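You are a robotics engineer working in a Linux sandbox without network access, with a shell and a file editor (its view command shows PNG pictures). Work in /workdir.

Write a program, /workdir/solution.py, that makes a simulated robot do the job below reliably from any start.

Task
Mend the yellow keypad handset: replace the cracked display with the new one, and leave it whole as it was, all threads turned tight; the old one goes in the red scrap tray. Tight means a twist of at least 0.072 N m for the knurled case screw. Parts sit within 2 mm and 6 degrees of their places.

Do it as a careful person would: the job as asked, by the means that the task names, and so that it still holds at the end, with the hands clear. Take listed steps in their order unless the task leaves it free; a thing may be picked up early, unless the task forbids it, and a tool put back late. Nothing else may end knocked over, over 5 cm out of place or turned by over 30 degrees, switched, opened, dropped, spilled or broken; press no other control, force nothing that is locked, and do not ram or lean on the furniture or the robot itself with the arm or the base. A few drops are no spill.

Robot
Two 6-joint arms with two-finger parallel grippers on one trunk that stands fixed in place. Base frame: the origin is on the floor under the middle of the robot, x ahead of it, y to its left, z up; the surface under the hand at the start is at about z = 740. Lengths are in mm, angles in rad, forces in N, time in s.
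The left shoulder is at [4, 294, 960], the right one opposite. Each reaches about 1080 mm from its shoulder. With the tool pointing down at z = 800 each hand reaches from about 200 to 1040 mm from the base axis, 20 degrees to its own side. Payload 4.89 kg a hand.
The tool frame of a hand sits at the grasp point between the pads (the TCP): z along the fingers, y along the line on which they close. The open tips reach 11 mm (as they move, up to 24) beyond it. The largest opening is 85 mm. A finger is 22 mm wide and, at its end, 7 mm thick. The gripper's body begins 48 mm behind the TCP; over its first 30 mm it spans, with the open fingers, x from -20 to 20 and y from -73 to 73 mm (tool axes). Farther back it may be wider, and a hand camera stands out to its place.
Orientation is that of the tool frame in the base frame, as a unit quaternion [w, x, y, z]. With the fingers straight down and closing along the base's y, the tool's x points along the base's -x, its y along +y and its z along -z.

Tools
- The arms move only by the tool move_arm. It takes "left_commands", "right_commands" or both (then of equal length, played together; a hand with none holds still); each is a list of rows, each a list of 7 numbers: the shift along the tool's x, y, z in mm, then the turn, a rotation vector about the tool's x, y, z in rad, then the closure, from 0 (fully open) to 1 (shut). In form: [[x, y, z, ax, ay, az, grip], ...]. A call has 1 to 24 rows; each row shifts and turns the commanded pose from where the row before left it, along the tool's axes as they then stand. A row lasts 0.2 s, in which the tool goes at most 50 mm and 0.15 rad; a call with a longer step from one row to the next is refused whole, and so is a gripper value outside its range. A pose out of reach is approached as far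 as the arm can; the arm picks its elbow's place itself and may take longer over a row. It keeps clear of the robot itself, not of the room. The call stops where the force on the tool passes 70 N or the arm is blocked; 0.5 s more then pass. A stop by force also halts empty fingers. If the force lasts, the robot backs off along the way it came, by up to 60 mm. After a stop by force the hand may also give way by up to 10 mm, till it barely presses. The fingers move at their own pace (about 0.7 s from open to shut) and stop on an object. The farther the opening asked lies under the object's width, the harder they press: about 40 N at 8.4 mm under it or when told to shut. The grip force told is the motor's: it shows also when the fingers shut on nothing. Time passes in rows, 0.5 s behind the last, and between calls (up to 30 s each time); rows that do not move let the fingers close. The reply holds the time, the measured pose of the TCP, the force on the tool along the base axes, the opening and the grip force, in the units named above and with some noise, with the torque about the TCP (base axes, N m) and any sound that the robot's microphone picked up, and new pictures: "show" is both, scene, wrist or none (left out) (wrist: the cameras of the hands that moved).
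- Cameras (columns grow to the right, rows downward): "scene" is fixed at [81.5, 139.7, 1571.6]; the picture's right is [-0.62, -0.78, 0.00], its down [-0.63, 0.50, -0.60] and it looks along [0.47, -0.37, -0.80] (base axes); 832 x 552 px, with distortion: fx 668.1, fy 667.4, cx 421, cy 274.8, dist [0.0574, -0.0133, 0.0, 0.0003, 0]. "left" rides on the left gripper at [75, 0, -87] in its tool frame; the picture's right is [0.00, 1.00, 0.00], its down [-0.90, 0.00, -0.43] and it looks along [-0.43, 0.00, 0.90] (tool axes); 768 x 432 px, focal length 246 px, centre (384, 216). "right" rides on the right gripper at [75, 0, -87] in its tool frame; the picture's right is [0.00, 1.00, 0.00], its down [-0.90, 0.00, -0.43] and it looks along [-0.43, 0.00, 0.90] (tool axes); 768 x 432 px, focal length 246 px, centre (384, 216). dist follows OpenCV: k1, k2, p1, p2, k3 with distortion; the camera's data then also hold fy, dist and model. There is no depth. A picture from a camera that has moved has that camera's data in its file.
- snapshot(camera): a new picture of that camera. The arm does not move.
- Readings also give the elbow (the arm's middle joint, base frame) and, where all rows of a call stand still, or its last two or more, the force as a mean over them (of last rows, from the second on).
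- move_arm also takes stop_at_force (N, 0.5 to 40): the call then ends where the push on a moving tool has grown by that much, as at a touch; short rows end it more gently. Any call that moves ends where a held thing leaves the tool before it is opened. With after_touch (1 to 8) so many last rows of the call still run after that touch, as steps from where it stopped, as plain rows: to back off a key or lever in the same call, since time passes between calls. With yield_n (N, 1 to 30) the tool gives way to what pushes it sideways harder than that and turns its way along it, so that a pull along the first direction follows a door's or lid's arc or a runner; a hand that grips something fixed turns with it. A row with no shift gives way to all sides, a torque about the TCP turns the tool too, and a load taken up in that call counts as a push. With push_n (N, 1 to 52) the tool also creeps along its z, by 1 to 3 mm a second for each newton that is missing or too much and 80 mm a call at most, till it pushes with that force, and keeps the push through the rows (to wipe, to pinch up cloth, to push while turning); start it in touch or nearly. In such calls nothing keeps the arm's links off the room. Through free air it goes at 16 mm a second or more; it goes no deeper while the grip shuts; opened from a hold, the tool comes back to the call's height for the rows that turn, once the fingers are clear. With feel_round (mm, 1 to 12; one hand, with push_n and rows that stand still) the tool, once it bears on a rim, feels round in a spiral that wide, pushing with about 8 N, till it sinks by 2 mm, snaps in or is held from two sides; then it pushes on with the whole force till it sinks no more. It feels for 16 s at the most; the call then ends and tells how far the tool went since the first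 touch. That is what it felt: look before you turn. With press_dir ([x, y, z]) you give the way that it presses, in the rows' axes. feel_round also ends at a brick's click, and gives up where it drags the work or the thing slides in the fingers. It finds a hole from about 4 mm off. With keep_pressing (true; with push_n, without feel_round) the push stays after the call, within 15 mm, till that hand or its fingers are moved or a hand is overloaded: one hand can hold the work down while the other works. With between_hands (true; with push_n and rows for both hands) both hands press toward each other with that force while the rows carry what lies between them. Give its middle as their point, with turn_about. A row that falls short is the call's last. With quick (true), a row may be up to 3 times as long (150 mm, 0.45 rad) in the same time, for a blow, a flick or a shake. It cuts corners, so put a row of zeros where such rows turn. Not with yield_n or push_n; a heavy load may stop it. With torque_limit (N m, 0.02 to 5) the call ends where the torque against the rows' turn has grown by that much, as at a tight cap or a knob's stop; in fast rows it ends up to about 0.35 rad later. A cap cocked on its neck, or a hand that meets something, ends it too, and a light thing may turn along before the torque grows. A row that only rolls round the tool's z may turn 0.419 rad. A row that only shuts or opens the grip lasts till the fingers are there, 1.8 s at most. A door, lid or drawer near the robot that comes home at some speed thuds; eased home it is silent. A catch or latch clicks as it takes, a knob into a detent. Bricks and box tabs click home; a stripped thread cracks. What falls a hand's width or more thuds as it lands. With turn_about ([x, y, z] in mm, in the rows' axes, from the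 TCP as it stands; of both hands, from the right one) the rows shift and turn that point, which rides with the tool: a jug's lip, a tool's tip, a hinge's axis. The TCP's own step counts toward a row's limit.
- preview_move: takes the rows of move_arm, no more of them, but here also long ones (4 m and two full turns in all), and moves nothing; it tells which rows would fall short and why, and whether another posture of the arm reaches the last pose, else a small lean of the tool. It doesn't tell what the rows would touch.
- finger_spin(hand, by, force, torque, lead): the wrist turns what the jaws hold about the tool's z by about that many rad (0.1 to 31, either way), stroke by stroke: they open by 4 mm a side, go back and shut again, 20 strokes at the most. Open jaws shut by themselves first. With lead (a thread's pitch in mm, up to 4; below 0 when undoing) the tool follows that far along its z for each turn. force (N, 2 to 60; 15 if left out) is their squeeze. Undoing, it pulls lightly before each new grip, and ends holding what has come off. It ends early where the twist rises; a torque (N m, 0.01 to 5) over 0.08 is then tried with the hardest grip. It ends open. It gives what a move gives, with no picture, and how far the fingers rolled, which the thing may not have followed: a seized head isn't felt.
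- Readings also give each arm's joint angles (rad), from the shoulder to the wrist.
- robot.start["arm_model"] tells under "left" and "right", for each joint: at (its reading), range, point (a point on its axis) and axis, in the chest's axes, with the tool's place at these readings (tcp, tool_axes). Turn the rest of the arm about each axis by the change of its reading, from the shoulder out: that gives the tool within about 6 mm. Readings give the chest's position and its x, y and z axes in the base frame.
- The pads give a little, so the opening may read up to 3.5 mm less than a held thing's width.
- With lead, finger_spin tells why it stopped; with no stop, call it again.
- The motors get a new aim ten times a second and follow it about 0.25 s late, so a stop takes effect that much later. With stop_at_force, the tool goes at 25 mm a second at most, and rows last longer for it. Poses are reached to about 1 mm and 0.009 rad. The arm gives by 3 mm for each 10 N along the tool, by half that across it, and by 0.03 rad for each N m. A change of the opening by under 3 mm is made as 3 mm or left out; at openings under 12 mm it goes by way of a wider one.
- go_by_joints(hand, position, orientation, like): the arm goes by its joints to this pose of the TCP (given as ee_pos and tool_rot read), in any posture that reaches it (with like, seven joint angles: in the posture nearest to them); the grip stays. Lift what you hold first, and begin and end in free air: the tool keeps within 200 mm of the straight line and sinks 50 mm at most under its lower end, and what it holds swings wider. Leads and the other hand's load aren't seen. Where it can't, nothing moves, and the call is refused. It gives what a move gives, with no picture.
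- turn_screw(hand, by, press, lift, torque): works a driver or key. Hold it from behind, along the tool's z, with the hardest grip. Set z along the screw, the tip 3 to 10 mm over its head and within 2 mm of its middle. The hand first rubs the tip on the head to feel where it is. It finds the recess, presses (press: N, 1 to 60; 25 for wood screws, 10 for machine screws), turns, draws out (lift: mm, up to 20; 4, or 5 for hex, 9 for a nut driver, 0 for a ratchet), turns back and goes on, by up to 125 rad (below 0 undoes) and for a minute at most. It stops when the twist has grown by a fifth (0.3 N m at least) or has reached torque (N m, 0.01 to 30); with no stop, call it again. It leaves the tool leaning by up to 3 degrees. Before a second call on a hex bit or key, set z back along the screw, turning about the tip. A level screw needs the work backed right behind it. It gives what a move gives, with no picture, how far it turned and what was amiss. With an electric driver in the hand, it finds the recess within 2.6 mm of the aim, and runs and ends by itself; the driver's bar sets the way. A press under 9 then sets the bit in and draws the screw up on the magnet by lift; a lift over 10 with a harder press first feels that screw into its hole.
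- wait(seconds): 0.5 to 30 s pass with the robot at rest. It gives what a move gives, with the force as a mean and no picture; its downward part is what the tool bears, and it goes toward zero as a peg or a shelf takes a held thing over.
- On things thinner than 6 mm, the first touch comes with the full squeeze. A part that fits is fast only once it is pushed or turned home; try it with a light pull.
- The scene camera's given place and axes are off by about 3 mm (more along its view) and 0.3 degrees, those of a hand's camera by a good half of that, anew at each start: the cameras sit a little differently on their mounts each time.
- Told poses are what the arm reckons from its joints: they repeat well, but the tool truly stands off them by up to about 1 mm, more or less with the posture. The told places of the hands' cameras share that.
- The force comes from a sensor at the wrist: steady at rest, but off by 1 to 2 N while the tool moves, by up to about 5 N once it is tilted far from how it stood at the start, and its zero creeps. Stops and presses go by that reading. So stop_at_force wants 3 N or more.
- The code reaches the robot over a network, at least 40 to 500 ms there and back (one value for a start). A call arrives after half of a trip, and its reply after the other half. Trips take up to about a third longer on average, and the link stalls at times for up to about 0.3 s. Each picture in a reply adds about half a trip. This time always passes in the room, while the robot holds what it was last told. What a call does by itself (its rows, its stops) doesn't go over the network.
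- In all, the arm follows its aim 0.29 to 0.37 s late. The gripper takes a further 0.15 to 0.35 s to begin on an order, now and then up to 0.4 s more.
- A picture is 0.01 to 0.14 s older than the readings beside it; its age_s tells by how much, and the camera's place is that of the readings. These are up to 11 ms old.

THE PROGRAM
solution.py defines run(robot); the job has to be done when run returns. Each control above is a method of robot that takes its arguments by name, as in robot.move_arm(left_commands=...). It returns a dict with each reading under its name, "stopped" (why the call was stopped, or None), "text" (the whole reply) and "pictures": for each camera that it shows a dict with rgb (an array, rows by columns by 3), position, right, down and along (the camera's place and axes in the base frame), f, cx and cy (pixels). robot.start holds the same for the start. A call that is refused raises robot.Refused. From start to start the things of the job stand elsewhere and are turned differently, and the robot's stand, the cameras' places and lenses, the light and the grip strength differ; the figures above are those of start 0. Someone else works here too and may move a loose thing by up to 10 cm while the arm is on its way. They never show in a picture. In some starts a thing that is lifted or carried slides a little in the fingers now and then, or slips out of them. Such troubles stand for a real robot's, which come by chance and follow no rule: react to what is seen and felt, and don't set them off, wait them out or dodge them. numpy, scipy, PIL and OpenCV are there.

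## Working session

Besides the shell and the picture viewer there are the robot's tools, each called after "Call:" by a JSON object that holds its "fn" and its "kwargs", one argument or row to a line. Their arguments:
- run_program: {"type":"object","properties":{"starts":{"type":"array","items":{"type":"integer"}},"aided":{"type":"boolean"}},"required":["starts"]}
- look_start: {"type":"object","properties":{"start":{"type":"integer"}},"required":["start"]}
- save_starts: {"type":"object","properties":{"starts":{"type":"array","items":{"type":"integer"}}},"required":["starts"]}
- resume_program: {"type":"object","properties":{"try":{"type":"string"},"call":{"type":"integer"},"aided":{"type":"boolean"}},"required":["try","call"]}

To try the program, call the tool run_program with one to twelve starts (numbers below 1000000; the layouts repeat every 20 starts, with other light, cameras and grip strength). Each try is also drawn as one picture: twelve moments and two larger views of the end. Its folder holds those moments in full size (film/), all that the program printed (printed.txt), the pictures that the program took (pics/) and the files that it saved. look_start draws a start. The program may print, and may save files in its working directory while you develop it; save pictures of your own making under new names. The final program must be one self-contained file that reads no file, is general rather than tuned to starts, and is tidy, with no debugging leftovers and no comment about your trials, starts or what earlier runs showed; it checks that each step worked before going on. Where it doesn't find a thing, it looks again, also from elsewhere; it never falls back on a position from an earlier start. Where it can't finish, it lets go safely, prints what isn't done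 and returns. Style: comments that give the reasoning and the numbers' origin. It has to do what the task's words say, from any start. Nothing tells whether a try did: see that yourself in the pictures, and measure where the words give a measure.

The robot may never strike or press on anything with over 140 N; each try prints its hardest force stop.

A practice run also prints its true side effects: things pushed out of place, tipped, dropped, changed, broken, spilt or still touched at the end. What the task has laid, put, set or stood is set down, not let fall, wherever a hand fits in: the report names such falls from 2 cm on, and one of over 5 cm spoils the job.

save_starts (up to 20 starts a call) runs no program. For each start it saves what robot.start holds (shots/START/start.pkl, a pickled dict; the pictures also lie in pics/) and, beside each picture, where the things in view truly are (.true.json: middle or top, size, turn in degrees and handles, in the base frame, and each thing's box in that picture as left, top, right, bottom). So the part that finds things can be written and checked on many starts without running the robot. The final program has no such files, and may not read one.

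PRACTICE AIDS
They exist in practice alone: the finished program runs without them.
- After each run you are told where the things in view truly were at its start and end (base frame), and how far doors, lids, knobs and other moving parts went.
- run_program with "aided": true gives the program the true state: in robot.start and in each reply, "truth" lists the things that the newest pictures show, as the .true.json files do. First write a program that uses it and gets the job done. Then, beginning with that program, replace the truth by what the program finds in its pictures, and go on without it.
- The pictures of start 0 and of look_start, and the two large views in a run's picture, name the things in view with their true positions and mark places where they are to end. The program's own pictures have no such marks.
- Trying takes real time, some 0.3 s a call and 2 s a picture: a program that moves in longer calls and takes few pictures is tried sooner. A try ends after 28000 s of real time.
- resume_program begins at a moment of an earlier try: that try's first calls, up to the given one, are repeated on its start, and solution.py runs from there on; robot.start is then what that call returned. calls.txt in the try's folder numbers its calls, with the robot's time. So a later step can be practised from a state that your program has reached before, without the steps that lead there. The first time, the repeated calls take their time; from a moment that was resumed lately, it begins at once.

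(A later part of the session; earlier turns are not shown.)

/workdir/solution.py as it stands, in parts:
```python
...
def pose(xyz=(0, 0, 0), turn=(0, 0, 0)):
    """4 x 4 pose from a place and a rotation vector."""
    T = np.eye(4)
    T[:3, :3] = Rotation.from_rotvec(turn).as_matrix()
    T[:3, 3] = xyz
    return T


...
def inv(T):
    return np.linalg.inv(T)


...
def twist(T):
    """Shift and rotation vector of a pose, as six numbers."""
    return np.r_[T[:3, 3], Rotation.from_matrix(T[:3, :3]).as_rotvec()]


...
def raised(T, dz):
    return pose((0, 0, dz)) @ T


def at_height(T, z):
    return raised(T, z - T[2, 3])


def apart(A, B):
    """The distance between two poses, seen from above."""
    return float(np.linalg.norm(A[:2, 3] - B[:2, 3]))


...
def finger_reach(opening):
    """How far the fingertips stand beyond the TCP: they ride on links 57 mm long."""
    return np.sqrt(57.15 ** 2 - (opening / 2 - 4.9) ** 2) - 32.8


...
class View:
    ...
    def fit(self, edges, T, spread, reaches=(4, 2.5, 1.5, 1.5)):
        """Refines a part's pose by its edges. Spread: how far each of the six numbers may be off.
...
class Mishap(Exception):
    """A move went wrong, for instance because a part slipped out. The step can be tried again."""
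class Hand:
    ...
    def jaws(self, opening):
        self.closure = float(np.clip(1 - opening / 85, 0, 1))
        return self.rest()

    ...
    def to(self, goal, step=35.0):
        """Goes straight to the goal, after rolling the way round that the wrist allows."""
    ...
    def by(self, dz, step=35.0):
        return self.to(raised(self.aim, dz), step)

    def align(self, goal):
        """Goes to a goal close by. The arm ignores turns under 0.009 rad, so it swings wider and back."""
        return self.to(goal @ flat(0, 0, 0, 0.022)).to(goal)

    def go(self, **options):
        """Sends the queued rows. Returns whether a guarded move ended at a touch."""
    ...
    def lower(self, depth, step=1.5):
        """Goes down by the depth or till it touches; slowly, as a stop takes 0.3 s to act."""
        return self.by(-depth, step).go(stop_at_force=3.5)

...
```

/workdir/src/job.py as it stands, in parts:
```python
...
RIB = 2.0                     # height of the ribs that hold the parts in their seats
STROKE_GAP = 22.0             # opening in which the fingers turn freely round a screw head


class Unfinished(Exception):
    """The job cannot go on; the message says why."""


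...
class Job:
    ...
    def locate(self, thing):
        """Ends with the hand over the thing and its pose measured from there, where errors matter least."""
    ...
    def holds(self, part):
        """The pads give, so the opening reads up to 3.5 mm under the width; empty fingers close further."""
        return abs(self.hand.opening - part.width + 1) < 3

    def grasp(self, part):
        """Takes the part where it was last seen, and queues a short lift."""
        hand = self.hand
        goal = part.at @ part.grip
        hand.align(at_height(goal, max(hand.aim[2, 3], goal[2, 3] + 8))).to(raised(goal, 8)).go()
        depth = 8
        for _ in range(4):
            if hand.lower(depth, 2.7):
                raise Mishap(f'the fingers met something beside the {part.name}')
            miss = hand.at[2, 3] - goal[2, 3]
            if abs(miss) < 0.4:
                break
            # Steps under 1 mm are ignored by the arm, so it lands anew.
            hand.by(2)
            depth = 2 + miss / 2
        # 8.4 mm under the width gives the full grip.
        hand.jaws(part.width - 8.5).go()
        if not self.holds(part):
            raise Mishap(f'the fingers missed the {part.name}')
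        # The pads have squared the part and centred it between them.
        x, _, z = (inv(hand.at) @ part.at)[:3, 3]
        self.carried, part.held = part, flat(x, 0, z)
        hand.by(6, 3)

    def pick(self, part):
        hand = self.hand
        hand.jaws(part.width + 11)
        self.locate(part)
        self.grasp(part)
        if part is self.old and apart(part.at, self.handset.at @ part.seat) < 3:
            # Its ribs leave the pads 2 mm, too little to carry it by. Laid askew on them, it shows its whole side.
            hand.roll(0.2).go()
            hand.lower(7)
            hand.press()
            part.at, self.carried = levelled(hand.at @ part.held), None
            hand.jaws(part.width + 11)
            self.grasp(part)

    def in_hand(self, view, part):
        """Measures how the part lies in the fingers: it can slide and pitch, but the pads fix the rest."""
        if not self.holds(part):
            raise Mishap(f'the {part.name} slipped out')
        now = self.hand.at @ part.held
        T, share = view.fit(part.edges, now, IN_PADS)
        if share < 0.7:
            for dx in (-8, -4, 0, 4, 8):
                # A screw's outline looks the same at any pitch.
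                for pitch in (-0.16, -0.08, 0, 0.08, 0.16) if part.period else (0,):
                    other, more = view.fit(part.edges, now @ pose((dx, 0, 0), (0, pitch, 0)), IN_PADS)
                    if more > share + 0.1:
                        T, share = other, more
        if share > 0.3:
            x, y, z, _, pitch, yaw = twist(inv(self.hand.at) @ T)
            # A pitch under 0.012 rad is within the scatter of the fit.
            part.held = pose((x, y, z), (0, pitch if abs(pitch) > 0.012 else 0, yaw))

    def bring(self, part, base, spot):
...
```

```bash
cd /workdir && cat src/vision.py && cat dev/mkdev.py dev/mk.py
```

```text
import cv2
import numpy as np
from scipy.spatial.transform import Rotation


# --------------------------------------------------------------------------- poses

def pose(xyz=(0, 0, 0), turn=(0, 0, 0)):
    """4 x 4 pose from a place and a rotation vector."""
    T = np.eye(4)
    T[:3, :3] = Rotation.from_rotvec(turn).as_matrix()
    T[:3, 3] = xyz
    return T


def flat(x, y, z, yaw=0.0):
    return pose((x, y, z), (0, 0, yaw))


def inv(T):
    return np.linalg.inv(T)


def apply(T, points):
    return np.asarray(points, float) @ T[:3, :3].T + T[:3, 3]


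def twist(T):
    """Shift and rotation vector of a pose, as six numbers."""
    return np.r_[T[:3, 3], Rotation.from_matrix(T[:3, :3]).as_rotvec()]


def yaw_of(T):
    return float(np.arctan2(T[1, 0], T[0, 0]))


def tilt_of(T):
    return float(np.arccos(np.clip(T[2, 2], -1, 1)))


def levelled(T):
    return flat(*T[:3, 3], yaw_of(T))


def raised(T, dz):
    return pose((0, 0, dz)) @ T


def at_height(T, z):
    return raised(T, z - T[2, 3])


def apart(A, B):
    """The distance between two poses, seen from above."""
    return float(np.linalg.norm(A[:2, 3] - B[:2, 3]))


def wrap(angle):
    return (angle + np.pi) % (2 * np.pi) - np.pi


def finger_reach(opening):
    """How far the fingertips stand beyond the TCP: they ride on links 57 mm long."""
    return np.sqrt(57.15 ** 2 - (opening / 2 - 4.9) ** 2) - 32.8


# --------------------------------------------------------------------------- edge models

# Colour differences (weights of R, G, B) that rise across an edge from outside to inside.
LIGHT = np.array([1, 1, 1]) / 3
YELLOW = np.array([0.5, 0.5, -1])
GREEN = np.array([-1.0, 1, 0])
RED = np.array([1, -0.5, -0.5])
ORANGE = np.array([1.0, 0, -1])
PALE = np.array([1.0, 0, 0])  # white on the blue cradle
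WHITE = np.array([0, 0, 1.0]) # white on the beige bench
ANY = np.zeros(3)             # for outlines whose background varies: any change of colour counts


def outline(centre, size, colour, radius=0.0, wall=0.0, hole=False, spacing=2.0):
    """Edge samples round a level, rounded rectangle (a circle where the radius is half the size).

    A row holds the point, the outward normal in the plane, the colour weights and the height of the
    side wall below the point. Where that wall faces the camera, its foot is the edge that shows.
    """
    a, b = size[0] / 2 - radius, size[1] / 2 - radius
    samples = []
    for k, (far, half) in enumerate(((a, b), (b, a), (a, b), (b, a))):
        out = np.array([np.cos(k * np.pi / 2), np.sin(k * np.pi / 2)])
        along = np.array([-out[1], out[0]])
        usable = half - (0 if radius else min(1.0, half / 2))   # blur rounds sharp corners off
        count = int(np.ceil(2 * usable / spacing))
        for s in (np.arange(count) + 0.5) / max(count, 1) * 2 - 1:
            samples.append(((far + radius) * out + s * usable * along, out))
        count = int(np.ceil(radius * np.pi / 2 / spacing))
        for t in (np.arange(count) + 0.5) / max(count, 1) * np.pi / 2:
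            normal = np.cos(t) * out + np.sin(t) * along
            samples.append((far * out + half * along + radius * normal, normal))
    sign = -1 if hole else 1
    return np.array([[centre[0] + p[0], centre[1] + p[1], centre[2], *(sign * n), *colour, wall]
                     for p, n in samples])


def disc(centre, diameter, colour, wall=0.0, hole=False, spacing=1.5):
    return outline(centre, (diameter, diameter), colour, diameter / 2, wall, hole, spacing)


def shifted(edges, xyz):
    edges = edges.copy()
    edges[:, :3] += xyz
    return edges


def edge_points(edges, T, eye):
    """The samples as seen from the eye: points in the part's frame, and normals in the base frame."""
    points = edges[:, :3].copy()
    normals = np.c_[edges[:, 3:5], np.zeros(len(edges))] @ T[:3, :3].T
    facing = np.sum((eye - apply(T, points)) * normals, 1) > 0
    points[facing, 2] -= edges[facing, 8]
    return points, normals


# --------------------------------------------------------------------------- pictures

GAMMA = 2.0

# How far a pose may be off its guess (mm along x, y, z and rad about them).
LEVEL = (2, 2, 0.15, 0.001, 0.001, 0.03)
SEATED = (1, 1, 1, 0.015, 0.015, 0.015)
LOOSE = (3, 3, 6, 0.08, 0.08, 0.05)
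IN_PADS = (2, 0.7, 0.8, 0.004, 0.02, 0.008)


class View:
    """A picture of the hand camera, with the camera's pose and the part of it that the gripper hides."""

    def __init__(self, picture, tool, opening, mount):
        self.told = np.eye(4)
        axes = np.column_stack([picture[k] for k in ('right', 'down', 'along')])
        self.told[:3, :3] = Rotation.from_matrix(axes).as_matrix()
        self.told[:3, 3] = picture['position']
        self.camera = self.told @ mount
        self.tool = tool
        self.focal = np.array([picture['f'], picture.get('fy', picture['f'])])
        self.centre = np.array([picture['cx'], picture['cy']]) - 0.5
        rgb = picture['rgb'].astype(np.float32)
        self.free = self._free_of_gripper(rgb.shape[:2], opening)
        # Contrast thresholds are given for a picture whose bright quarter begins at 1.
        rgb /= max(np.percentile(rgb[self.free > 0].mean(1), 75), 1.0)
        self.rgb = cv2.GaussianBlur(rgb, (0, 0), 0.6)
        # The lens blurs light, not pixel values: in those, bright things look bigger than they are.
        self.light = cv2.GaussianBlur(rgb ** GAMMA, (0, 0), 0.6)

    def project(self, points, camera=None):
        local = apply(inv(self.camera if camera is None else camera), points)
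        return self.centre + self.focal * local[..., :2] / np.maximum(local[..., 2:], 1.0)

    def sample(self, image, pixels):
        pixels = pixels.astype(np.float32)
        return cv2.remap(image, pixels[..., 0], pixels[..., 1], cv2.INTER_LINEAR, borderValue=0)

    def _free_of_gripper(self, shape, opening):
        free = np.full(shape, 1, np.uint8)
        tip, inner = finger_reach(opening), opening / 2
        for side in (-1, 1):
            pad = [(x, y, z) for x in (-11, 11) for y in (inner, inner + 7.5) for z in (tip, tip - 38)]
            links = [(x, y, z) for x in (-14, 14) for y, z in
                     ((inner + 5, tip - 45), (inner + 26, tip - 43))]
            links += [(x, y, -62) for x in (-20, 20) for y in (16, 66)]
            for box in (pad, links):
                pixels = self.project(apply(self.tool, np.array(box) * (1, side, 1)))
                cv2.fillConvexPoly(free, cv2.convexHull(np.round(pixels).astype(np.int32)), 0)
        palm = [(x, y, z) for x in (-20, 20) for y in (-30, 30) for z in (-57, -70)]
        pixels = self.project(apply(self.tool, palm))
        cv2.fillConvexPoly(free, cv2.convexHull(np.round(pixels).astype(np.int32)), 0)
        # The margin covers the error of the camera's told mount.
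        return cv2.erode(free, np.ones((9, 9), np.uint8), borderValue=0).astype(np.float32)

    def hide(self, edges, T):
        """Leaves out of account what a thing covers, so that its edges aren't taken for another's."""
        feet = edges[:, :3] * (1, 1, 0)
        pixels = self.project(apply(T, np.vstack([edges[:, :3], feet])))
        hull = cv2.convexHull(np.round(pixels).astype(np.int32))
        cv2.fillConvexPoly(self.free, hull, 0)
        cv2.polylines(self.free, [hull], True, 0, 5)

    def in_sight(self, edges, T):
        """The share of the samples that the picture would show."""
        return self.sample(self.free, self.project(apply(T, edges[:, :3]))[None]).mean()

    def find_edges(self, edges, T, reach):
        """Looks across each sample for its edge, up to reach pixels either way.

        Returns the samples in sight: their points, the edge's normal and place in the picture, and
        whether one was found.
        """
        points, normals = edge_points(edges, T, self.camera[:3, 3])
        world = apply(T, points)
        at = self.project(world)
        tangent = self.project(world + 0.1 * np.cross(T[:3, 2], normals)) - at
        tangent /= np.linalg.norm(tangent, axis=1, keepdims=True) + 1e-9
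        across = np.c_[tangent[:, 1], -tangent[:, 0]]
        across *= np.sign(np.sum(across * (self.project(world + 0.1 * normals) - at), 1))[:, None]
        seen = self.sample(self.free, at[None])[0] > 0.99
        offsets = np.arange(-reach - 1.5, reach + 1.51, 0.5)
        line = at[:, None] + offsets[None, :, None] * across[:, None]

        def steps(image):
            profile = sum(self.sample(image, line + s * tangent[:, None]) for s in (-1, 0, 1)) / 3
            change, colours = profile[:, :-4] - profile[:, 4:], edges[:, 5:8]
            return np.where(colours.any(1)[:, None], np.einsum('nkc,nc->nk', change, colours),
                            np.sqrt(np.mean(change ** 2, 2)))

        step, contrast = steps(self.light), steps(self.rgb)[:, 1:-1]
        left, mid, right = step[:, :-2], step[:, 1:-1], step[:, 2:]
        offsets = offsets[3:-3]
        # Of the peaks, a near one is preferred unless a far one is much stronger.
        worth = np.where((mid >= left) & (mid > right) & (contrast > 0.03),
                         np.sqrt(np.abs(contrast)) / (1 + (offsets / reach) ** 2), 0)
        rows, best = np.arange(len(at)), worth.argmax(1)
        left, mid, right = left[rows, best], mid[rows, best], right[rows, best]
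        found = worth[rows, best] > 0
        fine = np.where(found, 0.25 * (right - left) / np.maximum(2 * mid - left - right, 1e-6), 0)
        place = at + (offsets[best] + fine)[:, None] * across
        return points[seen], across[seen], place[seen], found[seen]

    def fit(self, edges, T, spread, reaches=(4, 2.5, 1.5, 1.5)):
        """Refines a part's pose by its edges. Spread: how far each of the six numbers may be off.

        Returns the pose and the share of the samples in sight that lie on an edge.
        """
        start, change = T, np.zeros(6)
        for reach in reaches:
            points, across, place, found = self.find_edges(edges, T, reach)
            if found.sum() < 6:
                return T, 0.0

            def misses(c):
                at = self.project(apply(start @ pose(c[:3], c[3:]), points[found]))
                return np.sum((at - place[found]) * across[found], 1)

            change = robust_solve(misses, change, spread, reach)
            T = start @ pose(change[:3], change[3:])
        return T, np.sum(np.abs(misses(change)) < 0.7) / max(len(points), 0.3 * len(edges))

    def search(self, edges, centre, reach, yaws, cell):
        """The level pose within reach of the centre (and at its height) that suits the edges best."""
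        cells = int(np.ceil(reach / cell))
        margin = int(np.ceil(np.hypot(edges[:, 0], edges[:, 1]).max() / cell)) + 1
        axis = np.arange(-cells - margin, cells + margin + 1) * cell
        grid = np.stack([*np.meshgrid(axis, axis, indexing='ij'), np.zeros((len(axis),) * 2)], -1) + centre
        blur = max(0.5, 0.5 * cell * self.focal[0] / np.linalg.norm(self.camera[:3, 3] - centre))
        smooth = cv2.GaussianBlur(self.rgb, (0, 0), blur)
        maps = {}

        def slopes(height, colour):
            """Unit gradients of a top view at that height, as complex numbers; faint ones count for less."""
            if (height, colour) not in maps:
                pixels = self.project(grid + (0, 0, height))
                gx, gy = np.gradient(cv2.GaussianBlur(self.sample(smooth, pixels), (0, 0), 0.8), axis=(0, 1))
                slope = gx + 1j * gy
                # Squaring doubles the angle, which drops an edge's sign.
                slope = slope @ np.float32(colour) if any(colour) else np.mean(slope ** 2, 2)
                faint = 0.02 if any(colour) else 0.02 ** 2
                maps[height, colour] = slope * (self.sample(self.free, pixels) > 0.99) / (np.abs(slope) + faint)
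            return maps[height, colour]

        best, size = (-np.inf, None), 2 * cells + 1
        for yaw in yaws:
            T = flat(*centre, yaw)
            points, normals = edge_points(edges, T, self.camera[:3, 3])
            corners = np.round((apply(T, points) - centre)[:, :2] / cell).astype(int) + margin
            score = np.zeros((size, size), np.float32)
            for (i, j), point, normal, edge in zip(corners, points, normals, edges):
                inward = complex(-normal[0], normal[1]) ** (1 if edge[5:8].any() else 2)
                score += (inward * slopes(point[2], tuple(edge[5:8]))[i:i + size, j:j + size]).real
            i, j = np.unravel_index(score.argmax(), score.shape)
            if score[i, j] > best[0]:
                best = score[i, j], flat(*(centre + np.array([i - cells, j - cells, 0]) * cell), yaw)
        return best[1]

    def find(self, edges, near, reach, period):
        """Searches coarsely through all turns that look different, then finely round the best."""
        size = np.hypot(edges[:, 0], edges[:, 1]).max()
        cell = np.clip(min(reach / 30, size / 8), 1, 3)
        # One step of the turn moves the farthest edge by two cells.
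        step = 2 * cell / size
        turns = np.arange(-period / 2, period / 2, step) if period else np.zeros(1)
        T = self.search(edges, near[:3, 3], reach, yaw_of(near) + turns, cell)
        turns = step * np.linspace(-0.75, 0.75, 7) if period else turns
        return self.search(edges, T[:3, 3], 2 * cell, yaw_of(T) + turns, max(cell / 3, 0.7))


def robust_solve(misses, start, spread, reach):
    """Least squares on misses in pixels, with outliers faded out and each unknown held near zero."""
    x, spread = np.array(start, float), np.array(spread, float)
    for scale in np.geomspace(max(reach, 0.5), max(reach / 4, 0.4), 4):
        now = misses(x)
        slope = np.column_stack([(misses(x + 1e-3 * d) - now) / 1e-3 for d in np.diag(spread)])
        # Neighbouring samples err alike, so each counts as good to a pixel only.
        weight = 1 / (1 + (now / scale) ** 2) ** 2
        normal = slope.T @ (weight[:, None] * slope) + np.eye(len(x))
        x -= spread * np.linalg.solve(normal, slope.T @ (weight * now) + x / spread)
    return x


def calibrate(views, edges, T, height_spread):
    """The error of the camera's mount and the pose of a level thing, from views of it from all round.

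    The thing stays put while the camera's error turns with the hand, which tells the two apart.
    """
    sightings = [view.find_edges(edges, view.fit(edges, view.find(edges, T, 15, 0), LOOSE)[0], 1.5)
                 for view in views]

    def misses(c):
        thing, mount = T @ pose(c[6:9], c[9:]), pose(c[:3], c[3:6])
        return np.concatenate([np.sum((view.project(apply(thing, points), view.told @ mount) - place)
                                      * across, 1)[found]
                               for view, (points, across, place, found) in zip(views, sightings)])

    x, spread = np.zeros(12), [1.5, 1.5, 2.5, 0.004, 0.004, 0.004, 3, 3, height_spread, 0.002, 0.002, 0.03]
    for reach in (30, 7, 1.5, 1.5):
        x = robust_solve(misses, x, spread, reach)
    share = np.sum(np.abs(misses(x)) < 0.7) / sum(len(found) for *_, found in sightings)
    return pose(x[:3], x[3:6]), T @ pose(x[6:9], x[9:]), share
"""python dev/mkdev.py [run call [laststep]] [extra.py]"""
import sys,subprocess,glob,pickle
a=sys.argv[1:]; extra=[x for x in a if x.endswith('.py')]; a=[x for x in a if not x.endswith('.py')]
t=open('/workdir/dev/tail.py').read()
if a:
    f=glob.glob(f'/workdir/runs/{a[0]}/**/state_{a[1]}.pkl',recursive=True)[0]
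    t=t.replace('RESUME = None',f'RESUME = ({a[0]!r}, {a[1]}, {a[2] if len(a)>2 else None})\nSTATE = {open(f,"rb").read()!r}')
open('/tmp/tail.py','w').write(t)
subprocess.run(['python','dev/mk.py','src/vision.py','src/models.py','src/hand.py','src/job.py','/tmp/tail.py',*extra],cwd='/workdir')
import sys,re
"""build solution.py from src modules (+ optional dev tails)"""
parts=[]
for f in sys.argv[1:]:
    s=open(f).read()
    s=re.sub(r'^from (vision|models|hand|job) import \*\n','',s,flags=re.M)
    parts.append(s.strip('\n')+'\n')
open('/workdir/solution.py','w').write('\n\n'.join(parts))
```

```bash
cd /workdir && cat dev/tail.py && cat dev/data.py && ls runs runs/* | head -150 && tail -60 solution.py | cut -c1-220
```

```text
# ---- development logging
import pickle, time, traceback, inspect
np.set_printoptions(suppress=True, precision=2, linewidth=220)
RESUME = None
_log = open('debug.txt', 'w')
def log(*a):
    print(*a, file=_log, flush=True)
def p6(T):
    t = twist(T); return '[%.2f %.2f %.2f | %.0f %.0f %.0f]' % (*t[:3], *(t[3:] * 1000))
def who():
    return '<'.join(f.function for f in inspect.stack(0)[2:7] if f.function not in ('go', '_go', '_fit', 'wrapped', 'call', 'run', '<module>', '_run', 'arrive', '_look'))
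class Spy:
    def __init__(s, robot):
        s.robot, s.start, s.Refused, s.n = robot, robot.start, robot.Refused, (RESUME[1] if RESUME else 0)
    def move_arm(s, **k):
        r = s.robot.move_arm(**k); s.n += 1
        notes = [l for l in r['text'].split('\n') if l and not l.startswith(('left_', 'right_', 'chest', 'time_s', 'right joints', 'left joints'))]
        side = 'right' if 'right_commands' in k else 'left'
        w, x, y, z = r[side + '_tool_rot']; T = pose(r[side + '_ee_pos'], Rotation.from_quat([x, y, z, w]).as_rotvec()) @ FLIP
        log(f"#{s.n} t={r['time_s']} {who()} n={len(k[side + '_commands'])} {p6(T)} F={r.get(side + '_mean force', r[side + '_force'])} Tz={r[side + '_ft_torque'][2]} w={r[side + '_width']} ff={r[side + '_finger_force']} q7={r[side + '_joint angles'][6]} {[n[:110] for n in notes] or ''}")
        return r
    def snapshot(s, **k):
        r = s.robot.snapshot(**k); s.n += 1
        log(f"#{s.n} PIC {who()}")
        if r.get('truth'):
            log('      truth:', '; '.join(f"{t['name'][-12:]} {t['centre'][0]:.0f},{t['centre'][1]:.0f},{(t.get('foot_top_z') or [0])[0]:.0f} y{t['yaw'] + 90:.0f} t{t.get('tilt')}" for t in r['truth'] if 'centre' in t and any(n in t['name'] for n in ('display', 'cover', 'screw', 'keypad', 'earpiece', 'body', 'tray', 'spares'))))
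        return r
_names = {len(v): k for k, v in list(globals().items()) if k.endswith('_EDGES')}
_fit0 = View.fit
def _fit(s, edges, T, spread, *a, **k):
    R, q = _fit0(s, edges, T, spread, *a, **k)
    log(f"      fit {_names.get(len(edges), len(edges))} {[n for n in ('LEVEL', 'SEATED', 'LOOSE', 'IN_PADS') if globals()[n] is spread]} {p6(R)} q={q:.2f} d={p6(inv(T) @ R)}")
    return R, q
View.fit = _fit
_cal0 = calibrate
def calibrate(*a):
    m, T, q = _cal0(*a); log('      calibrate mount', p6(m), 'at', p6(T), 'q=%.2f' % q); return m, T, q
_print = print
def print(*a, **k):
    _print(*a, **k)
    if 'file' not in k: log('>>>', *a)
_steps0 = Job.steps
def _state(job):
    things = {t.name: t for t in [*vars(job).values(), *job.screws] if isinstance(t, Thing)}
    return things
def _steps(job):
    out = []
    for i, (name, f) in enumerate(_steps0(job)):
        def wrapped(f=f, i=i):
            h = job.hand
            if h.rows: h.go()
            st = dict(step=i, bench=job.bench, mount=h.mount, aim=h.aim, closure=h.closure, things={n: (t.at, t.edges) for n, t in _state(job).items()})
            pickle.dump(st, open(f'state_{job.robot.n}.pkl', 'wb')); log(f'==== step {i} at call {job.robot.n}')
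            f()
        out.append((name, wrapped))
    if RESUME:
        st = pickle.loads(STATE); h = job.hand
        job.bench, h.mount, h.aim, h.closure = st['bench'], st['mount'], st['aim'], st['closure']
        for n, t in _state(job).items():
            t.at = st['things'][n][0]
        if job.new.at is None and job.board.at is not None: job.new.at = job.board.at @ job.new.stand
        job.handset.period = np.pi
        job.handset.edges = {1: COVER_EDGES, 2: COVER_EDGES, 3: COVER_EDGES, 4: BODY_EDGES, 5: BODY_EDGES, 6: BODY_EDGES, 7: SHELL_EDGES, 8: COVER_EDGES}.get(st['step'], job.handset.edges)
        out = out[st['step']:RESUME[2]]
    return out
Job.steps = _steps
_run = run
def run(robot):
    try: _run(Spy(robot))
    except Exception: log(traceback.format_exc()); raise
import sys, json, glob, re, numpy as np, cv2
from PIL import Image
sys.path.insert(0,'/workdir/src')
from vision import *
MNT=np.eye(4); MNT[:3,:3]=Rotation.from_matrix(np.array([[0,1,0],[-0.903,0,-0.43],[-0.43,0,0.903]]).T).as_matrix(); MNT[:3,3]=[75.3,0,-88.1]
def loadpic(f):
    p=json.load(open(f.replace('.png','.json'))); p['rgb']=np.array(Image.open(f).convert('RGB')); return p
def view(f, w=85, mount=np.eye(4)):
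    p=loadpic(f); T=np.eye(4); T[:3,:3]=np.column_stack([p[k] for k in ('right','down','along')]); T[:3,3]=p['position']
    v=View(p, T@inv(MNT), w, mount); v.raw=p['rgb']; return v
def draw(v, items, s=3, reach=1.5, mask=True, pad=25, full=False):
    im=cv2.resize(v.raw,None,fx=s,fy=s,interpolation=cv2.INTER_CUBIC)
    if mask:
        cs,_=cv2.findContours(cv2.resize(v.free.astype(np.uint8),None,fx=s,fy=s,interpolation=0),cv2.RETR_LIST,cv2.CHAIN_APPROX_NONE); cv2.drawContours(im,cs,-1,(255,0,255),1)
    A=[]
    for e,T in items:
        pts,ac,pl,fo=v.find_edges(e,T,reach)
        if not len(pts): continue
        at=v.project(apply(T,pts)); A.append(at); m=np.sum((at-pl)*ac,1)
        for a,f,mm in zip(at,fo,m):
            cv2.circle(im,tuple(np.round(((a+0.5)*s-0.5)*16).astype(int)),20,(0,255,0) if f and abs(mm)<0.7 else (255,0,0),-1,cv2.LINE_AA,4)
    if A and not full:
        A=np.vstack(A); lo=np.maximum(A.min(0)-pad,0).astype(int)*s; hi=(A.max(0)+pad).astype(int)*s
        im=im[lo[1]:hi[1],lo[0]:hi[0]]
    return im
def ortho(v,T,z,half=(80,40),res=0.125,grid=10):
    u=np.arange(half[0],-half[0]-1e-6,-res); w=np.arange(half[1],-half[1]-1e-6,-res)
    U,V=np.meshgrid(u,w,indexing='ij'); px=v.project(apply(T,np.stack([U,V,np.full_like(U,z)],-1))).astype(np.float32)
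    im=cv2.remap(v.raw,px[...,0],px[...,1],cv2.INTER_CUBIC); ov=im.copy()
    for a in np.arange(-(half[0]//grid)*grid,half[0]+1,grid):
        r=int(round((half[0]-a)/res)); cv2.line(ov,(0,r),(im.shape[1],r),(255,0,255),1); cv2.putText(im,str(int(a)),(2,r-2),0,0.4,(0,255,255),1)
    for a in np.arange(-(half[1]//grid)*grid,half[1]+1,grid):
        r=int(round((half[1]-a)/res)); cv2.line(ov,(r,0),(r,im.shape[0]),(255,0,255),1); cv2.putText(im,str(int(a)),(r+2,12),0,0.4,(0,255,255),1)
    return cv2.addWeighted(im,0.7,ov,0.3,0)
def save(ims,f='/tmp/m.png',cols=None):
    cols=cols or len(ims); rows=[]
    for i in range(0,len(ims),cols):
        r=ims[i:i+cols]; h=max(x.shape[0] for x in r)
        rows.append(np.concatenate([np.pad(x,((0,h-x.shape[0]+4),(0,4),(0,0))) for x in r],1))
    w=max(r.shape[1] for r in rows)
    Image.fromarray(np.concatenate([np.pad(r,((0,0),(0,w-r.shape[1]),(0,0))) for r in rows],0)).save(f)
def RD(run):
    return glob.glob(f'/workdir/runs/{run:03d}_*')[0] if isinstance(run,int) else f'/workdir/runs/{run}'
def P(run,n): return RD(run)+f'/pics/{n:03d}_right.png'
import pickle
def runviews(run):
    d=RD(run)
    pics=sorted(f for f in glob.glob(d+'/pics/*_right.png') if not f.endswith('000_right.png'))
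    pics.sort(key=lambda f:int(f.split('/')[-1].split('_')[0]))
    st=sorted(glob.glob(d+'/state_*.pkl'),key=lambda f:int(f.split('_')[-1][:-4]))
    mount=pickle.load(open(st[-1],'rb'))['mount']
    out={}; w=85; L=open(d+'/debug.txt').read().split('\n'); rows=[]
    for i,l in enumerate(L):
        m=re.search(r' w=([\d.]+)',l)
        if m: w=float(m.group(1))
        m=re.match(r'#(\d+) PIC (.*)',l)
        if m: rows.append((int(m.group(1)),m.group(2),w,L[i+1] if 'truth' in L[i+1] else ''))
    for (n,who,w,t),f in zip(rows,pics[len(pics)-len(rows):]):
        out[n]=(lambda f=f,w=w: view(f,w,mount)); out[n].who=who; out[n].truth=t; out[n].file=f
    return out
runs:
002_start0
003_start0
004_start0
005_start0
006_start0
007_start0
008_start0
009_start1
010_start2
011_start22
012_start22
013_start22
014_start22
015_start22
016_start22
017_start22
018_start22
019_start23
019_start24
019_start25
019_start26
020_start23
020_start27
021_start27
022_start27
023_start27
024_start27

runs/002_start0:
calls.txt
film
film.png
pics
printed.txt
solution.py

runs/003_start0:
calls.txt
film
film.png
pics
printed.txt
solution.py

runs/004_start0:
calls.txt
film
film.png
pics
printed.txt
solution.py

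runs/005_start0:
calls.txt
film
film.png
pics
printed.txt
solution.py

runs/006_start0:
calls.txt
film
film.png
pics
printed.txt
solution.py

runs/007_start0:
calls.txt
film
film.png
pics
printed.txt
solution.py

runs/008_start0:
calls.txt
film
film.png
pics
printed.txt
solution.py

runs/009_start1:
calls.txt
film
film.png
pics
printed.txt
solution.py

runs/010_start2:
calls.txt
film
film.png
pics
printed.txt
solution.py

runs/011_start22:
calls.txt
debug.txt
film
film.png
pics
printed.txt
solution.py
state_0.pkl
state_19.pkl
state_9.pkl

runs/012_start22:
calls.txt
debug.txt
film
film.png
pics
printed.txt
solution.py
state_101.pkl
state_19.pkl
state_63.pkl
state_87.pkl

runs/013_start22:
calls.txt
debug.txt
film
film.png
pics
printed.txt
solution.py
state_101.pkl

runs/014_start22:
calls.txt
debug.txt
film
film.png
pics
printed.txt
solution.py
state_101.pkl

runs/015_start22:
calls.txt
debug.txt
film
_steps0 = Job.steps
def _state(job):
    things = {t.name: t for t in [*vars(job).values(), *job.screws] if isinstance(t, Thing)}
    return things
def _steps(job):
    out = []
    for i, (name, f) in enumerate(_steps0(job)):
        def wrapped(f=f, i=i):
            h = job.hand
            if h.rows: h.go()
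            st = dict(step=i, bench=job.bench, mount=h.mount, aim=h.aim, closure=h.closure, things={n: (t.at, t.edges) for n, t in _state(job).items()})
            pickle.dump(st, open(f'state_{job.robot.n}.pkl', 'wb')); log(f'==== step {i} at call {job.robot.n}')
            f()
        out.append((name, wrapped))
    if RESUME:
        st = pickle.loads(STATE); h = job.hand
        job.bench, h.mount, h.aim, h.closure = st['bench'], st['mount'], st['aim'], st['closure']
        for n, t in _state(job).items():
            t.at = st['things'][n][0]
        if job.new.at is None and job.board.at is not None: job.new.at = job.board.at @ job.new.stand
        job.handset.period = np.pi
        job.handset.edges = {1: COVER_EDGES, 2: COVER_EDGES, 3: COVER_EDGES, 4: BODY_EDGES, 5: BODY_EDGES, 6: BODY_EDGES, 7: SHELL_EDGES, 8: COVER_EDGES}.get(st['step'], job.handset.edges)
        out = out[st['step']:RESUME[2]]
    return out
Job.steps = _steps
_run = run
def run(robot):
    try: _run(Spy(robot))
    except Exception: log(traceback.format_exc()); raise


def _exp(self):
    hand=self.hand; part=self.old
    def trial(th,xc,zc,under=8.5):
        hand.jaws(55); self.locate(part)
        goal=part.at@pose((xc,0,zc),(0,np.radians(th),0))@pose((-11,0,finger_reach(44)))
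        hand.to(at_height(goal,hand.aim[2,3])).arrive()
        hand.to(raised(goal,8)).go()
        depth=8
        for _ in range(4):
            t=hand.lower(depth,2.7); miss=hand.at[2,3]-goal[2,3]
            if abs(miss)<0.3 or t: break
            hand.by(2); depth=2+miss/2
        c=apply(inv(part.at)@hand.at,[11,0,-finger_reach(44)])
        s='th %d corner %s touch %s:'%(th,c,t); z0=hand.at[2,3]
        try:
            hand.jaws(44-under).rest(3).go(); s+=' closed dz %.1f w %.1f F %s;'%(hand.at[2,3]-z0,hand.opening,hand.force)
            held=inv(hand.at)@part.at
            hand.by(6,3).rest(4).go(); s+=' lifted w %.1f;'%hand.opening
            for _ in range(2): hand.align(hand.aim).by(4).by(-4).rest(6).go()
            s+=' shaken w %.1f'%hand.opening
            v=hand.look(); T,q=v.fit(part.edges,hand.at@held,(2,.7,2,.03,.05,.02)); s+=' inhand %s q %.2f'%(p6(inv(hand.at@held)@T),q)
            hand.to(raised(self.handset.at@part.seat@inv(inv(hand.at)@T),5)).go()
            hand.lower(8,2); s+=' down %.1f'%(hand.at[2,3]-z0)
        except Mishap as m: s+=' LOST w %.1f dz %.1f'%(hand.opening,hand.at[2,3]-z0)
        print(s)
        hand.jaws(55).by(25)
    for a in ((20,20.2,0.4),(20,20.2,0.9),(20,19.2,0.4),(20,21.2,0.4),(20,20.2,1.4),(30,19.5,0.4),(15,21,0.4),(20,20.2,0.0)):
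        trial(*a)
Job.scrap_old_display=_exp
```

```bash
cd /workdir && cat runs/024_start27/printed.txt | cut -c1-260 && python - <<'EOF'
import re
s=open('src/job.py').read()

s=s.replace('''STROKE_GAP = 22.0             # opening in which the fingers turn freely round a screw head
''','''STROKE_GAP = 22.0             # opening in which the fingers turn freely round a screw head

# Ribs cover half of a seated display's sides, except for a gap of 9 mm at its upper end. Leaning by
# 20 degrees, the fingers (22 mm wide) get one corner down into that gap and stay clear of the ribs.
CORNER_GRIP = pose((20.2, 0, 0.5), (0, np.radians(20), 0)) @ pose((-11, 0, finger_reach(44)))
''')

old=s[s.index('    def grasp(self, part):'):s.index('    def in_hand(self, view, part):')]
new='''    def pick(self, part):
        """Finds and takes the part, and queues a short lift."""
        hand = self.hand
        hand.jaws(part.width + 11)
        self.locate(part)
        between_ribs = part in (self.old, self.new) and apart(part.at, self.handset.at @ part.seat) < 10
        grip = CORNER_GRIP if between_ribs else part.grip
        goal = part.at @ grip
        hand.align(at_height(goal, max(hand.aim[2, 3], goal[2, 3] + 8))).to(raised(goal, 8)).go()
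        depth = 8
        for _ in range(4):
            if hand.lower(depth, 2.7):
                raise Mishap(f'the fingers met something beside the {part.name}')
            miss = hand.at[2, 3] - goal[2, 3]
            if abs(miss) < 0.4:
                break
            # Steps under 1 mm are ignored by the arm, so it lands anew.
            hand.by(2)
            depth = 2 + miss / 2
        # 8.4 mm under the width gives the full grip.
        hand.jaws(part.width - 8.5).go()
        if not self.holds(part):
            raise Mishap(f'the fingers missed the {part.name}')
        # The pads have squared the part and centred it between them.
        x, _, z = (inv(hand.at) @ part.at)[:3, 3]
        self.carried, part.held = part, pose((x, 0, z), -twist(grip)[3:])
        hand.by(6, 3)

'''
s=s.replace(old,new)
s=s.replace('''            x, y, z, _, pitch, yaw = twist(inv(self.hand.at) @ T)
            # A pitch under 0.012 rad is within the scatter of the fit.
            part.held = pose((x, y, z), (0, pitch if abs(pitch) > 0.012 else 0, yaw))
''','''            x, y, z, _, pitch, yaw = twist(inv(now) @ T)
            # A pitch under 0.012 rad is within the scatter of the fit.
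            part.held = part.held @ pose((x, y, z), (0, pitch if abs(pitch) > 0.012 else 0, yaw))
''')
open('src/job.py','w').write(s)
EOF
python dev/mkdev.py 020_start27 89 6 && python -c "import ast;ast.parse(open('solution.py').read())"
```

```text
th 20 corner [20.91  0.62  0.67] touch False: closed dz 0.1 w 44.0 F [1.11 0.78 0.91]; lifted w 44.0; shaken w 44.0 inhand [-0.02 -0.10 -0.49 | -1 -24 -11] q 0.91 down 0.9
th 20 corner [19.89  0.04  1.16] touch False: closed dz 0.1 w 44.0 F [0.96 0.86 1.2 ]; lifted w 44.0; shaken w 44.0 inhand [-0.21 -0.20 -0.19 | 5 -22 -5] q 0.89 down 1.3
th 20 corner [19.24  0.07  0.56] touch False: closed dz 0.2 w 44.0 F [1.24 1.17 1.13]; lifted w 44.0; shaken w 44.0 inhand [-0.44 0.05 -0.01 | 0 -26 -11] q 0.93 down 0.3
th 20 corner [21.02  0.1   0.35] touch False: closed dz 0.4 w 44.0 F [1.15 1.04 1.26]; lifted w 44.0; shaken w 44.0 inhand [-0.71 -0.07 -0.10 | 0 -16 -3] q 0.87 down 1.2
th 20 corner [20.39  0.11  1.56] touch False: closed dz 0.2 w 44.0 F [1.11 1.23 1.13]; lifted w 44.0; shaken w 44.0 inhand [-0.34 0.12 0.14 | 1 -28 -4] q 0.90 down 1.1
th 30 corner [19.25  0.45  0.43] touch False: closed dz 0.1 w 44.0 F [1.05 1.19 1.57]; lifted w 44.0; shaken w 44.0 inhand [-0.76 0.34 0.28 | -3 -4 -10] q 0.88 down 1.4
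th 15 corner [21.18  0.14  0.1 ] touch False: closed dz 0.3 w 44.0 F [1.06 0.71 1.12]; lifted w 44.0; shaken w 44.0 inhand [0.12 -0.30 -0.83 | -2 -15 -6] q 0.88 down 1.3
th 20 corner [20.38  0.26 -0.04] touch False: closed dz 0.6 w 44.0 F [1.08 0.73 1.54]; lifted w 44.0; shaken w 44.0 inhand [-0.18 0.59 -0.08 | 4 -12 -18] q 0.87 down 1.9
done: put the cracked display in the scrap tray
```

Call:
{"fn": "resume_program", "kwargs": {
  "try": "020_start27",
  "call": 89,
  "aided": true
}}

```text
start 27: the program ran to its end; ended at 261 s after 25 calls; force stops 0; side effects: none; picture: runs/025_start27/film.png
truly, at the start (base frame, mm): new display middle [613.0, -115.0, 754.0], turned -85.0 degrees; display retainer middle [735.0, -260.0, 765.0], turned -90.0 degrees; keypad middle [707.0, -260.0, 771.0], turned -90.0 degrees; yellow front cover middle [735.0, -260.0, 768.0], turned -90.0 degrees; knurled case screw middle [674.0, -260.0, 774.0], turned -90.0 degrees; knurled case screw middle [796.0, -260.0, 774.0], turned -90.0 degrees; cracked display middle [755.0, -260.0, 764.0], turned -90.0 degrees; red scrap tray top [775.0, -440.0, 744.0], turned -90.0 degrees; processor shield middle [615.0, 109.0, 754.0], turned -90.0 degrees; vibration motor middle [615.0, 161.0, 755.0], turned -90.0 degrees; zoom camera middle [670.0, 109.0, 754.0], turned -90.0 degrees; wide camera middle [670.0, 161.0, 754.0], turned -90.0 degrees; charging port module middle [615.0, 213.0, 755.0], turned -90.0 degrees; screw block middle [635.0, -410.0, 746.0], turned -90.0 degrees; sim holder middle [670.0, 213.0, 754.0], turned -90.0 degrees; lens ring middle [725.0, 161.0, 754.0], turned -90.0 degrees
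truly, at the end (base frame, mm): new display middle [755.0, -260.0, 764.0], turned -90.0 degrees; display retainer middle [784.0, -87.0, 755.0], turned -85.0 degrees; keypad middle [756.0, -90.0, 761.0], turned -85.0 degrees; earpiece capsule middle [831.0, -83.0, 759.0], turned -85.0 degrees; yellow front cover middle [758.0, 7.0, 755.0], turned -85.0 degrees; knurled case screw middle [635.0, -430.0, 753.0], turned -32.0 degrees; knurled case screw middle [636.0, -391.0, 753.0], turned -32.0 degrees; cracked display middle [775.0, -440.0, 746.0], turned -90.0 degrees; red scrap tray top [775.0, -440.0, 744.0], turned -90.0 degrees; handset body middle [735.0, -260.0, 762.0], turned -90.0 degrees; repair leaflet middle [982.0, -279.0, 873.0], turned -92.0 degrees; red scrap tray middle [775.0, -440.0, 751.0], turned -90.0 degrees; screw block middle [635.0, -410.0, 746.0], turned -90.0 degrees; spares board middle [708.0, -47.0, 749.0], turned -85.0 degrees; speaker module middle [615.0, 265.0, 755.0], turned -90.0 degrees; charging port module middle [615.0, 213.0, 755.0], turned -90.0 degrees
   put cracked display [ 0.26  0.49  0.13 -0.    0.   -0.  ]
done: put the cracked display in the scrap tray
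   put new display [ 0.18 -0.01  1.29 -0.    0.    0.  ]
   sits new display [ 0.25 -0.19  0.2 ] [-2.01 -8.03 -2.35]
done: fit the new display
```

```bash
cd /workdir && python dev/mkdev.py && cp -r src src_bak_025
```

```text
(no output)
```

Call:
{"fn": "run_program", "kwargs": {
  "starts": [28,29,30,31,32,33,34,35,36,37,38,39],
  "aided": true
}}

```text
start 28: the program ran to its end; ended at 562 s after 240 calls; force stops 0; side effects: none; picture: runs/026_start28/film.png
truly, at the start (base frame, mm): new display middle [537.0, -51.0, 754.0], turned -90.0 degrees; display retainer middle [685.0, -210.0, 765.0], turned -90.0 degrees; keypad middle [657.0, -210.0, 771.0], turned -90.0 degrees; yellow front cover middle [685.0, -210.0, 768.0], turned -90.0 degrees; knurled case screw middle [624.0, -210.0, 774.0], turned -90.0 degrees; knurled case screw middle [746.0, -210.0, 774.0], turned -90.0 degrees; cracked display middle [705.0, -210.0, 764.0], turned -90.0 degrees; red scrap tray top [725.0, -390.0, 744.0], turned -90.0 degrees; screw block middle [585.0, -360.0, 746.0], turned -90.0 degrees; processor shield middle [565.0, 159.0, 754.0], turned -90.0 degrees; spares board middle [636.0, 9.0, 749.0], turned -90.0 degrees; zoom camera middle [620.0, 159.0, 754.0], turned -90.0 degrees; vibration motor middle [565.0, 211.0, 755.0], turned -90.0 degrees; wide camera middle [620.0, 211.0, 754.0], turned -90.0 degrees; lens ring middle [675.0, 211.0, 754.0], turned -90.0 degrees; module bracket middle [740.0, 159.0, 754.0], turned -90.0 degrees
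truly, at the end (base frame, mm): new display middle [705.0, -210.0, 764.0], turned -91.0 degrees; display retainer middle [685.0, -210.0, 765.0], turned -90.0 degrees; keypad middle [658.0, -209.0, 771.0], turned -90.0 degrees; yellow front cover middle [686.0, -209.0, 768.0], turned -90.0 degrees; knurled case screw middle [625.0, -210.0, 774.0], turned -43.0 degrees; knurled case screw middle [746.0, -210.0, 774.0], turned -43.0 degrees; cracked display middle [725.0, -390.0, 746.0], turned -90.0 degrees; red scrap tray top [725.0, -390.0, 744.0], turned -90.0 degrees; handset body middle [685.0, -210.0, 762.0], turned -90.0 degrees; repair leaflet middle [915.0, -230.0, 873.0], turned -86.0 degrees; red scrap tray middle [725.0, -390.0, 751.0], turned -90.0 degrees; screw block middle [587.0, -360.0, 746.0], turned -91.0 degrees; spares board middle [636.0, 9.0, 749.0], turned -90.0 degrees; speaker module middle [565.0, 315.0, 755.0], turned -90.0 degrees; charging port module middle [565.0, 263.0, 755.0], turned -90.0 degrees; vibration motor middle [565.0, 211.0, 755.0], turned -90.0 degrees
done: find and measure the handset
done: find spares board, screw block and scrap tray
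   enter [  0.     0.   -25.71] [  1.35   0.11 -25.69] [  0.     0.   -24.84]
   enter [  0.     0.   -25.71] [  2.14   0.19 -25.52] [  0.     0.   -25.34]
done: take out the case screws
   put cover [ 0.44  0.07  0.78  0.   -0.   -0.  ]
   put retainer [ 0.19  0.19 -0.13  0.   -0.    0.  ]
done: lift off cover and retainer
   put cracked display [-0.12 -0.07  0.38  0.    0.    0.  ]
done: put the cracked display in the scrap tray
   put new display [-0.36 -0.16  0.75 -0.    0.    0.  ]
   sits new display [-0.07 -0.03  0.05] [-3.05 -1.46 -4.01]
done: fit the new display
   put retainer [ 0.08  0.12  0.48 -0.   -0.    0.  ]
   sits retainer [ 0.03 -0.19  0.4 ] [-1.57  2.98 -1.21]
   sits keypad [-0.31 -0.33  0.34] [-0.73 -4.64 -2.9 ]
   sits earpiece [ 0.28 -0.34 -0.  ] [ 0.02 -0.62 -0.81]
done: put back retainer, keypad and earpiece
   put cover [ 0.03 -0.3   0.23  0.    0.    0.  ]
   sits cover [-0.21 -0.03  0.06] [ 0.46 -0.39  1.59]
done: put back the cover
   enter [  0.     0.   -25.85] [  0.94   0.37 -25.8 ] [  0.     0.   -25.04]
lower screw: twist 0.094 N m, head -0.0 mm against before
   enter [  0.     0.   -25.45] [  0.96   0.5  -25.57] [  0.     0.   -25.04]
upper screw: twist 0.118 N m, head -0.1 mm against before
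done: turn the case screws tight

start 29: the program ran to its end; ended at 496 s after 223 calls; force stops 0; side effects: none; picture: runs/026_start29/film.png
truly, at the start (base frame, mm): new display middle [489.0, -104.0, 754.0], turned -94.0 degrees; display retainer middle [635.0, -210.0, 765.0], turned -90.0 degrees; keypad middle [607.0, -210.0, 771.0], turned -90.0 degrees; yellow front cover middle [635.0, -210.0, 768.0], turned -90.0 degrees; knurled case screw middle [574.0, -210.0, 774.0], turned -90.0 degrees; knurled case screw middle [696.0, -210.0, 774.0], turned -90.0 degrees; cracked display middle [655.0, -210.0, 764.0], turned -90.0 degrees; red scrap tray top [675.0, -390.0, 744.0], turned -90.0 degrees; zoom camera middle [570.0, 159.0, 754.0], turned -90.0 degrees; module bracket middle [690.0, 159.0, 754.0], turned -90.0 degrees; spares board middle [593.0, -51.0, 749.0], turned -94.0 degrees; processor shield middle [515.0, 159.0, 754.0], turned -90.0 degrees; lens ring middle [625.0, 211.0, 754.0], turned -90.0 degrees; wide camera middle [570.0, 211.0, 754.0], turned -90.0 degrees; vibration motor middle [515.0, 211.0, 755.0], turned -90.0 degrees; camera bezel middle [690.0, 237.0, 754.0], turned -90.0 degrees
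truly, at the end (base frame, mm): new display middle [655.0, -210.0, 764.0], turned -90.0 degrees; display retainer middle [635.0, -210.0, 765.0], turned -90.0 degrees; keypad middle [606.0, -210.0, 771.0], turned -90.0 degrees; yellow front cover middle [634.0, -210.0, 768.0], turned -90.0 degrees; knurled case screw middle [574.0, -210.0, 774.0], turned -51.0 degrees; knurled case screw middle [696.0, -210.0, 774.0], turned -56.0 degrees; cracked display middle [676.0, -390.0, 746.0], turned -90.0 degrees; red scrap tray top [675.0, -390.0, 744.0], turned -90.0 degrees; handset body middle [635.0, -210.0, 762.0], turned -90.0 degrees; repair leaflet middle [876.0, -190.0, 873.0], turned -88.0 degrees; red scrap tray middle [675.0, -390.0, 751.0], turned -90.0 degrees; spares board middle [593.0, -51.0, 749.0], turned -94.0 degrees; screw block middle [535.0, -361.0, 746.0], turned -90.0 degrees; speaker module middle [515.0, 315.0, 755.0], turned -90.0 degrees; charging port module middle [515.0, 263.0, 755.0], turned -90.0 degrees; vibration motor middle [515.0, 211.0, 755.0], turned -90.0 degrees
done: find and measure the handset
done: find spares board, screw block and scrap tray
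   enter [  0.     0.   -25.71] [  0.31  -0.43 -25.88] [  0.     0.   -25.04]
   enter [  0.     0.   -25.71] [ -0.19  -0.32 -25.95] [  0.     0.   -25.34]
done: take out the case screws
   put cover [ 0.36 -0.3  -0.2  -0.   -0.    0.  ]
   put retainer [ 0.25  0.3   0.   -0.    0.    0.  ]
done: lift off cover and retainer
   put cracked display [ 0.4  -0.22  0.07 -0.   -0.    0.  ]
done: put the cracked display in the scrap tray
   put new display [ 0.34 -0.01  0.92  0.   -0.    0.01]
   sits new display [ 0.06 -0.16 -0.18] [-1.76 -1.93 -7.7 ]
done: fit the new display
   put retainer [-0.23 -0.21  0.76 -0.    0.    0.01]
   sits retainer [-0.08  0.25  0.45] [0.64 3.62 3.74]
   sits keypad [-0.47 -0.    0.45] [ 1.28 -4.8  -1.23]
   sits earpiece [0.13 0.27 0.04] [-0.03 -0.58  0.96]
done: put back retainer, keypad and earpiece
   put cover [ 0.2  -0.05  0.14 -0.   -0.    0.  ]
   sits cover [ 0.46 -0.39 -0.  ] [ 0.82 -0.59  0.06]
done: put back the cover
   enter [  0.     0.   -25.85] [  0.08  -0.3  -25.83] [  0.     0.   -24.64]
lower screw: twist 0.105 N m, head -0.0 mm against before
   enter [  0.     0.   -26.05] [ -0.61  -0.22 -26.27] [  0.     0.   -24.84]
upper screw: twist 0.099 N m, head -0.3 mm against before
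done: turn the case screws tight

start 30: the program ran to its end; ended at 493 s after 235 calls; force stops 0; side effects: none; picture: runs/026_start30/film.png
truly, at the start (base frame, mm): new display middle [500.0, -164.0, 754.0], turned -87.0 degrees; display retainer middle [635.0, -260.0, 765.0], turned -90.0 degrees; keypad middle [607.0, -260.0, 771.0], turned -90.0 degrees; yellow front cover middle [635.0, -260.0, 768.0], turned -90.0 degrees; knurled case screw middle [574.0, -260.0, 774.0], turned -90.0 degrees; knurled case screw middle [696.0, -260.0, 774.0], turned -90.0 degrees; cracked display middle [655.0, -260.0, 764.0], turned -90.0 degrees; red scrap tray top [675.0, -440.0, 744.0], turned -90.0 degrees; screw block middle [535.0, -410.0, 746.0], turned -90.0 degrees; processor shield middle [515.0, 109.0, 754.0], turned -90.0 degrees; zoom camera middle [570.0, 109.0, 754.0], turned -90.0 degrees; vibration motor middle [515.0, 161.0, 755.0], turned -90.0 degrees; wide camera middle [570.0, 161.0, 754.0], turned -90.0 degrees; spares board middle [597.0, -99.0, 749.0], turned -87.0 degrees; charging port module middle [515.0, 213.0, 755.0], turned -90.0 degrees; lens ring middle [625.0, 161.0, 754.0], turned -90.0 degrees
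truly, at the end (base frame, mm): new display middle [655.0, -260.0, 764.0], turned -91.0 degrees; display retainer middle [635.0, -260.0, 765.0], turned -90.0 degrees; keypad middle [608.0, -260.0, 771.0], turned -90.0 degrees; yellow front cover middle [635.0, -260.0, 768.0], turned -90.0 degrees; knurled case screw middle [574.0, -260.0, 774.0], turned -36.0 degrees; knurled case screw middle [696.0, -260.0, 774.0], turned -39.0 degrees; cracked display middle [675.0, -440.0, 746.0], turned -90.0 degrees; red scrap tray top [675.0, -440.0, 744.0], turned -90.0 degrees; handset body middle [635.0, -260.0, 762.0], turned -90.0 degrees; repair leaflet middle [881.0, -244.0, 873.0], turned -93.0 degrees; red scrap tray middle [675.0, -440.0, 751.0], turned -90.0 degrees; spares board middle [597.0, -99.0, 749.0], turned -87.0 degrees; screw block middle [537.0, -410.0, 746.0], turned -88.0 degrees; speaker module middle [515.0, 265.0, 755.0], turned -90.0 degrees; charging port module middle [515.0, 213.0, 755.0], turned -90.0 degrees; radio shield middle [570.0, 265.0, 754.0], turned -90.0 degrees
done: find and measure the handset
done: find spares board, screw block and scrap tray
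   enter [  0.     0.   -25.71] [  1.21  -0.06 -25.71] [  0.     0.   -25.04]
   enter [  0.     0.   -25.71] [  1.87  -0.11 -25.75] [  0.     0.   -24.64]
done: take out the case screws
   put cover [ 1.04 -0.42  0.01  0.    0.    0.  ]
   put retainer [ 0.14 -0.5  -0.2   0.   -0.   -0.  ]
done: lift off cover and retainer
   put cracked display [-0.2  -0.25  0.26  0.    0.    0.  ]
done: put the cracked display in the scrap tray
   put new display [-0.01  0.91  1.71  0.   -0.01  0.  ]
   sits new display [ 0.08 -0.12  0.32] [-1.15 -6.32 -1.17]
done: fit the new display
   put retainer [0.26 0.11 0.24 0.   0.   0.  ]
   sits retainer [0.17 0.26 0.1 ] [0.05 2.13 2.47]
   sits keypad [-0.14  0.46  0.32] [ 1.72 -7.16  3.43]
   sits earpiece [0.42 0.63 0.07] [0.02 0.72 1.46]
done: put back retainer, keypad and earpiece
   put cover [ 0.35  0.03  0.44  0.01 -0.    0.  ]
   sits cover [0.03 0.   0.06] [-2.12 -0.66  3.22]
done: put back the cover
lower screw: stopped in row 6 (right hand): the held thing left the tool; the commanded pose is now the measured one
   enter [  0.     0.   -25.34] [  0.93  -0.29 -25.36] [  0.     0.   -24.44]
lower screw: twist 0.111 N m, head -0.0 mm against before
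   enter [  0.     0.   -25.45] [  0.86  -0.59 -25.47] [  0.     0.   -24.64]
upper screw: twist 0.106 N m, head +0.2 mm against before
done: turn the case screws tight

start 31: the program ran to its end; ended at 507 s after 223 calls; force stops 0; side effects: none; picture: runs/026_start31/film.png
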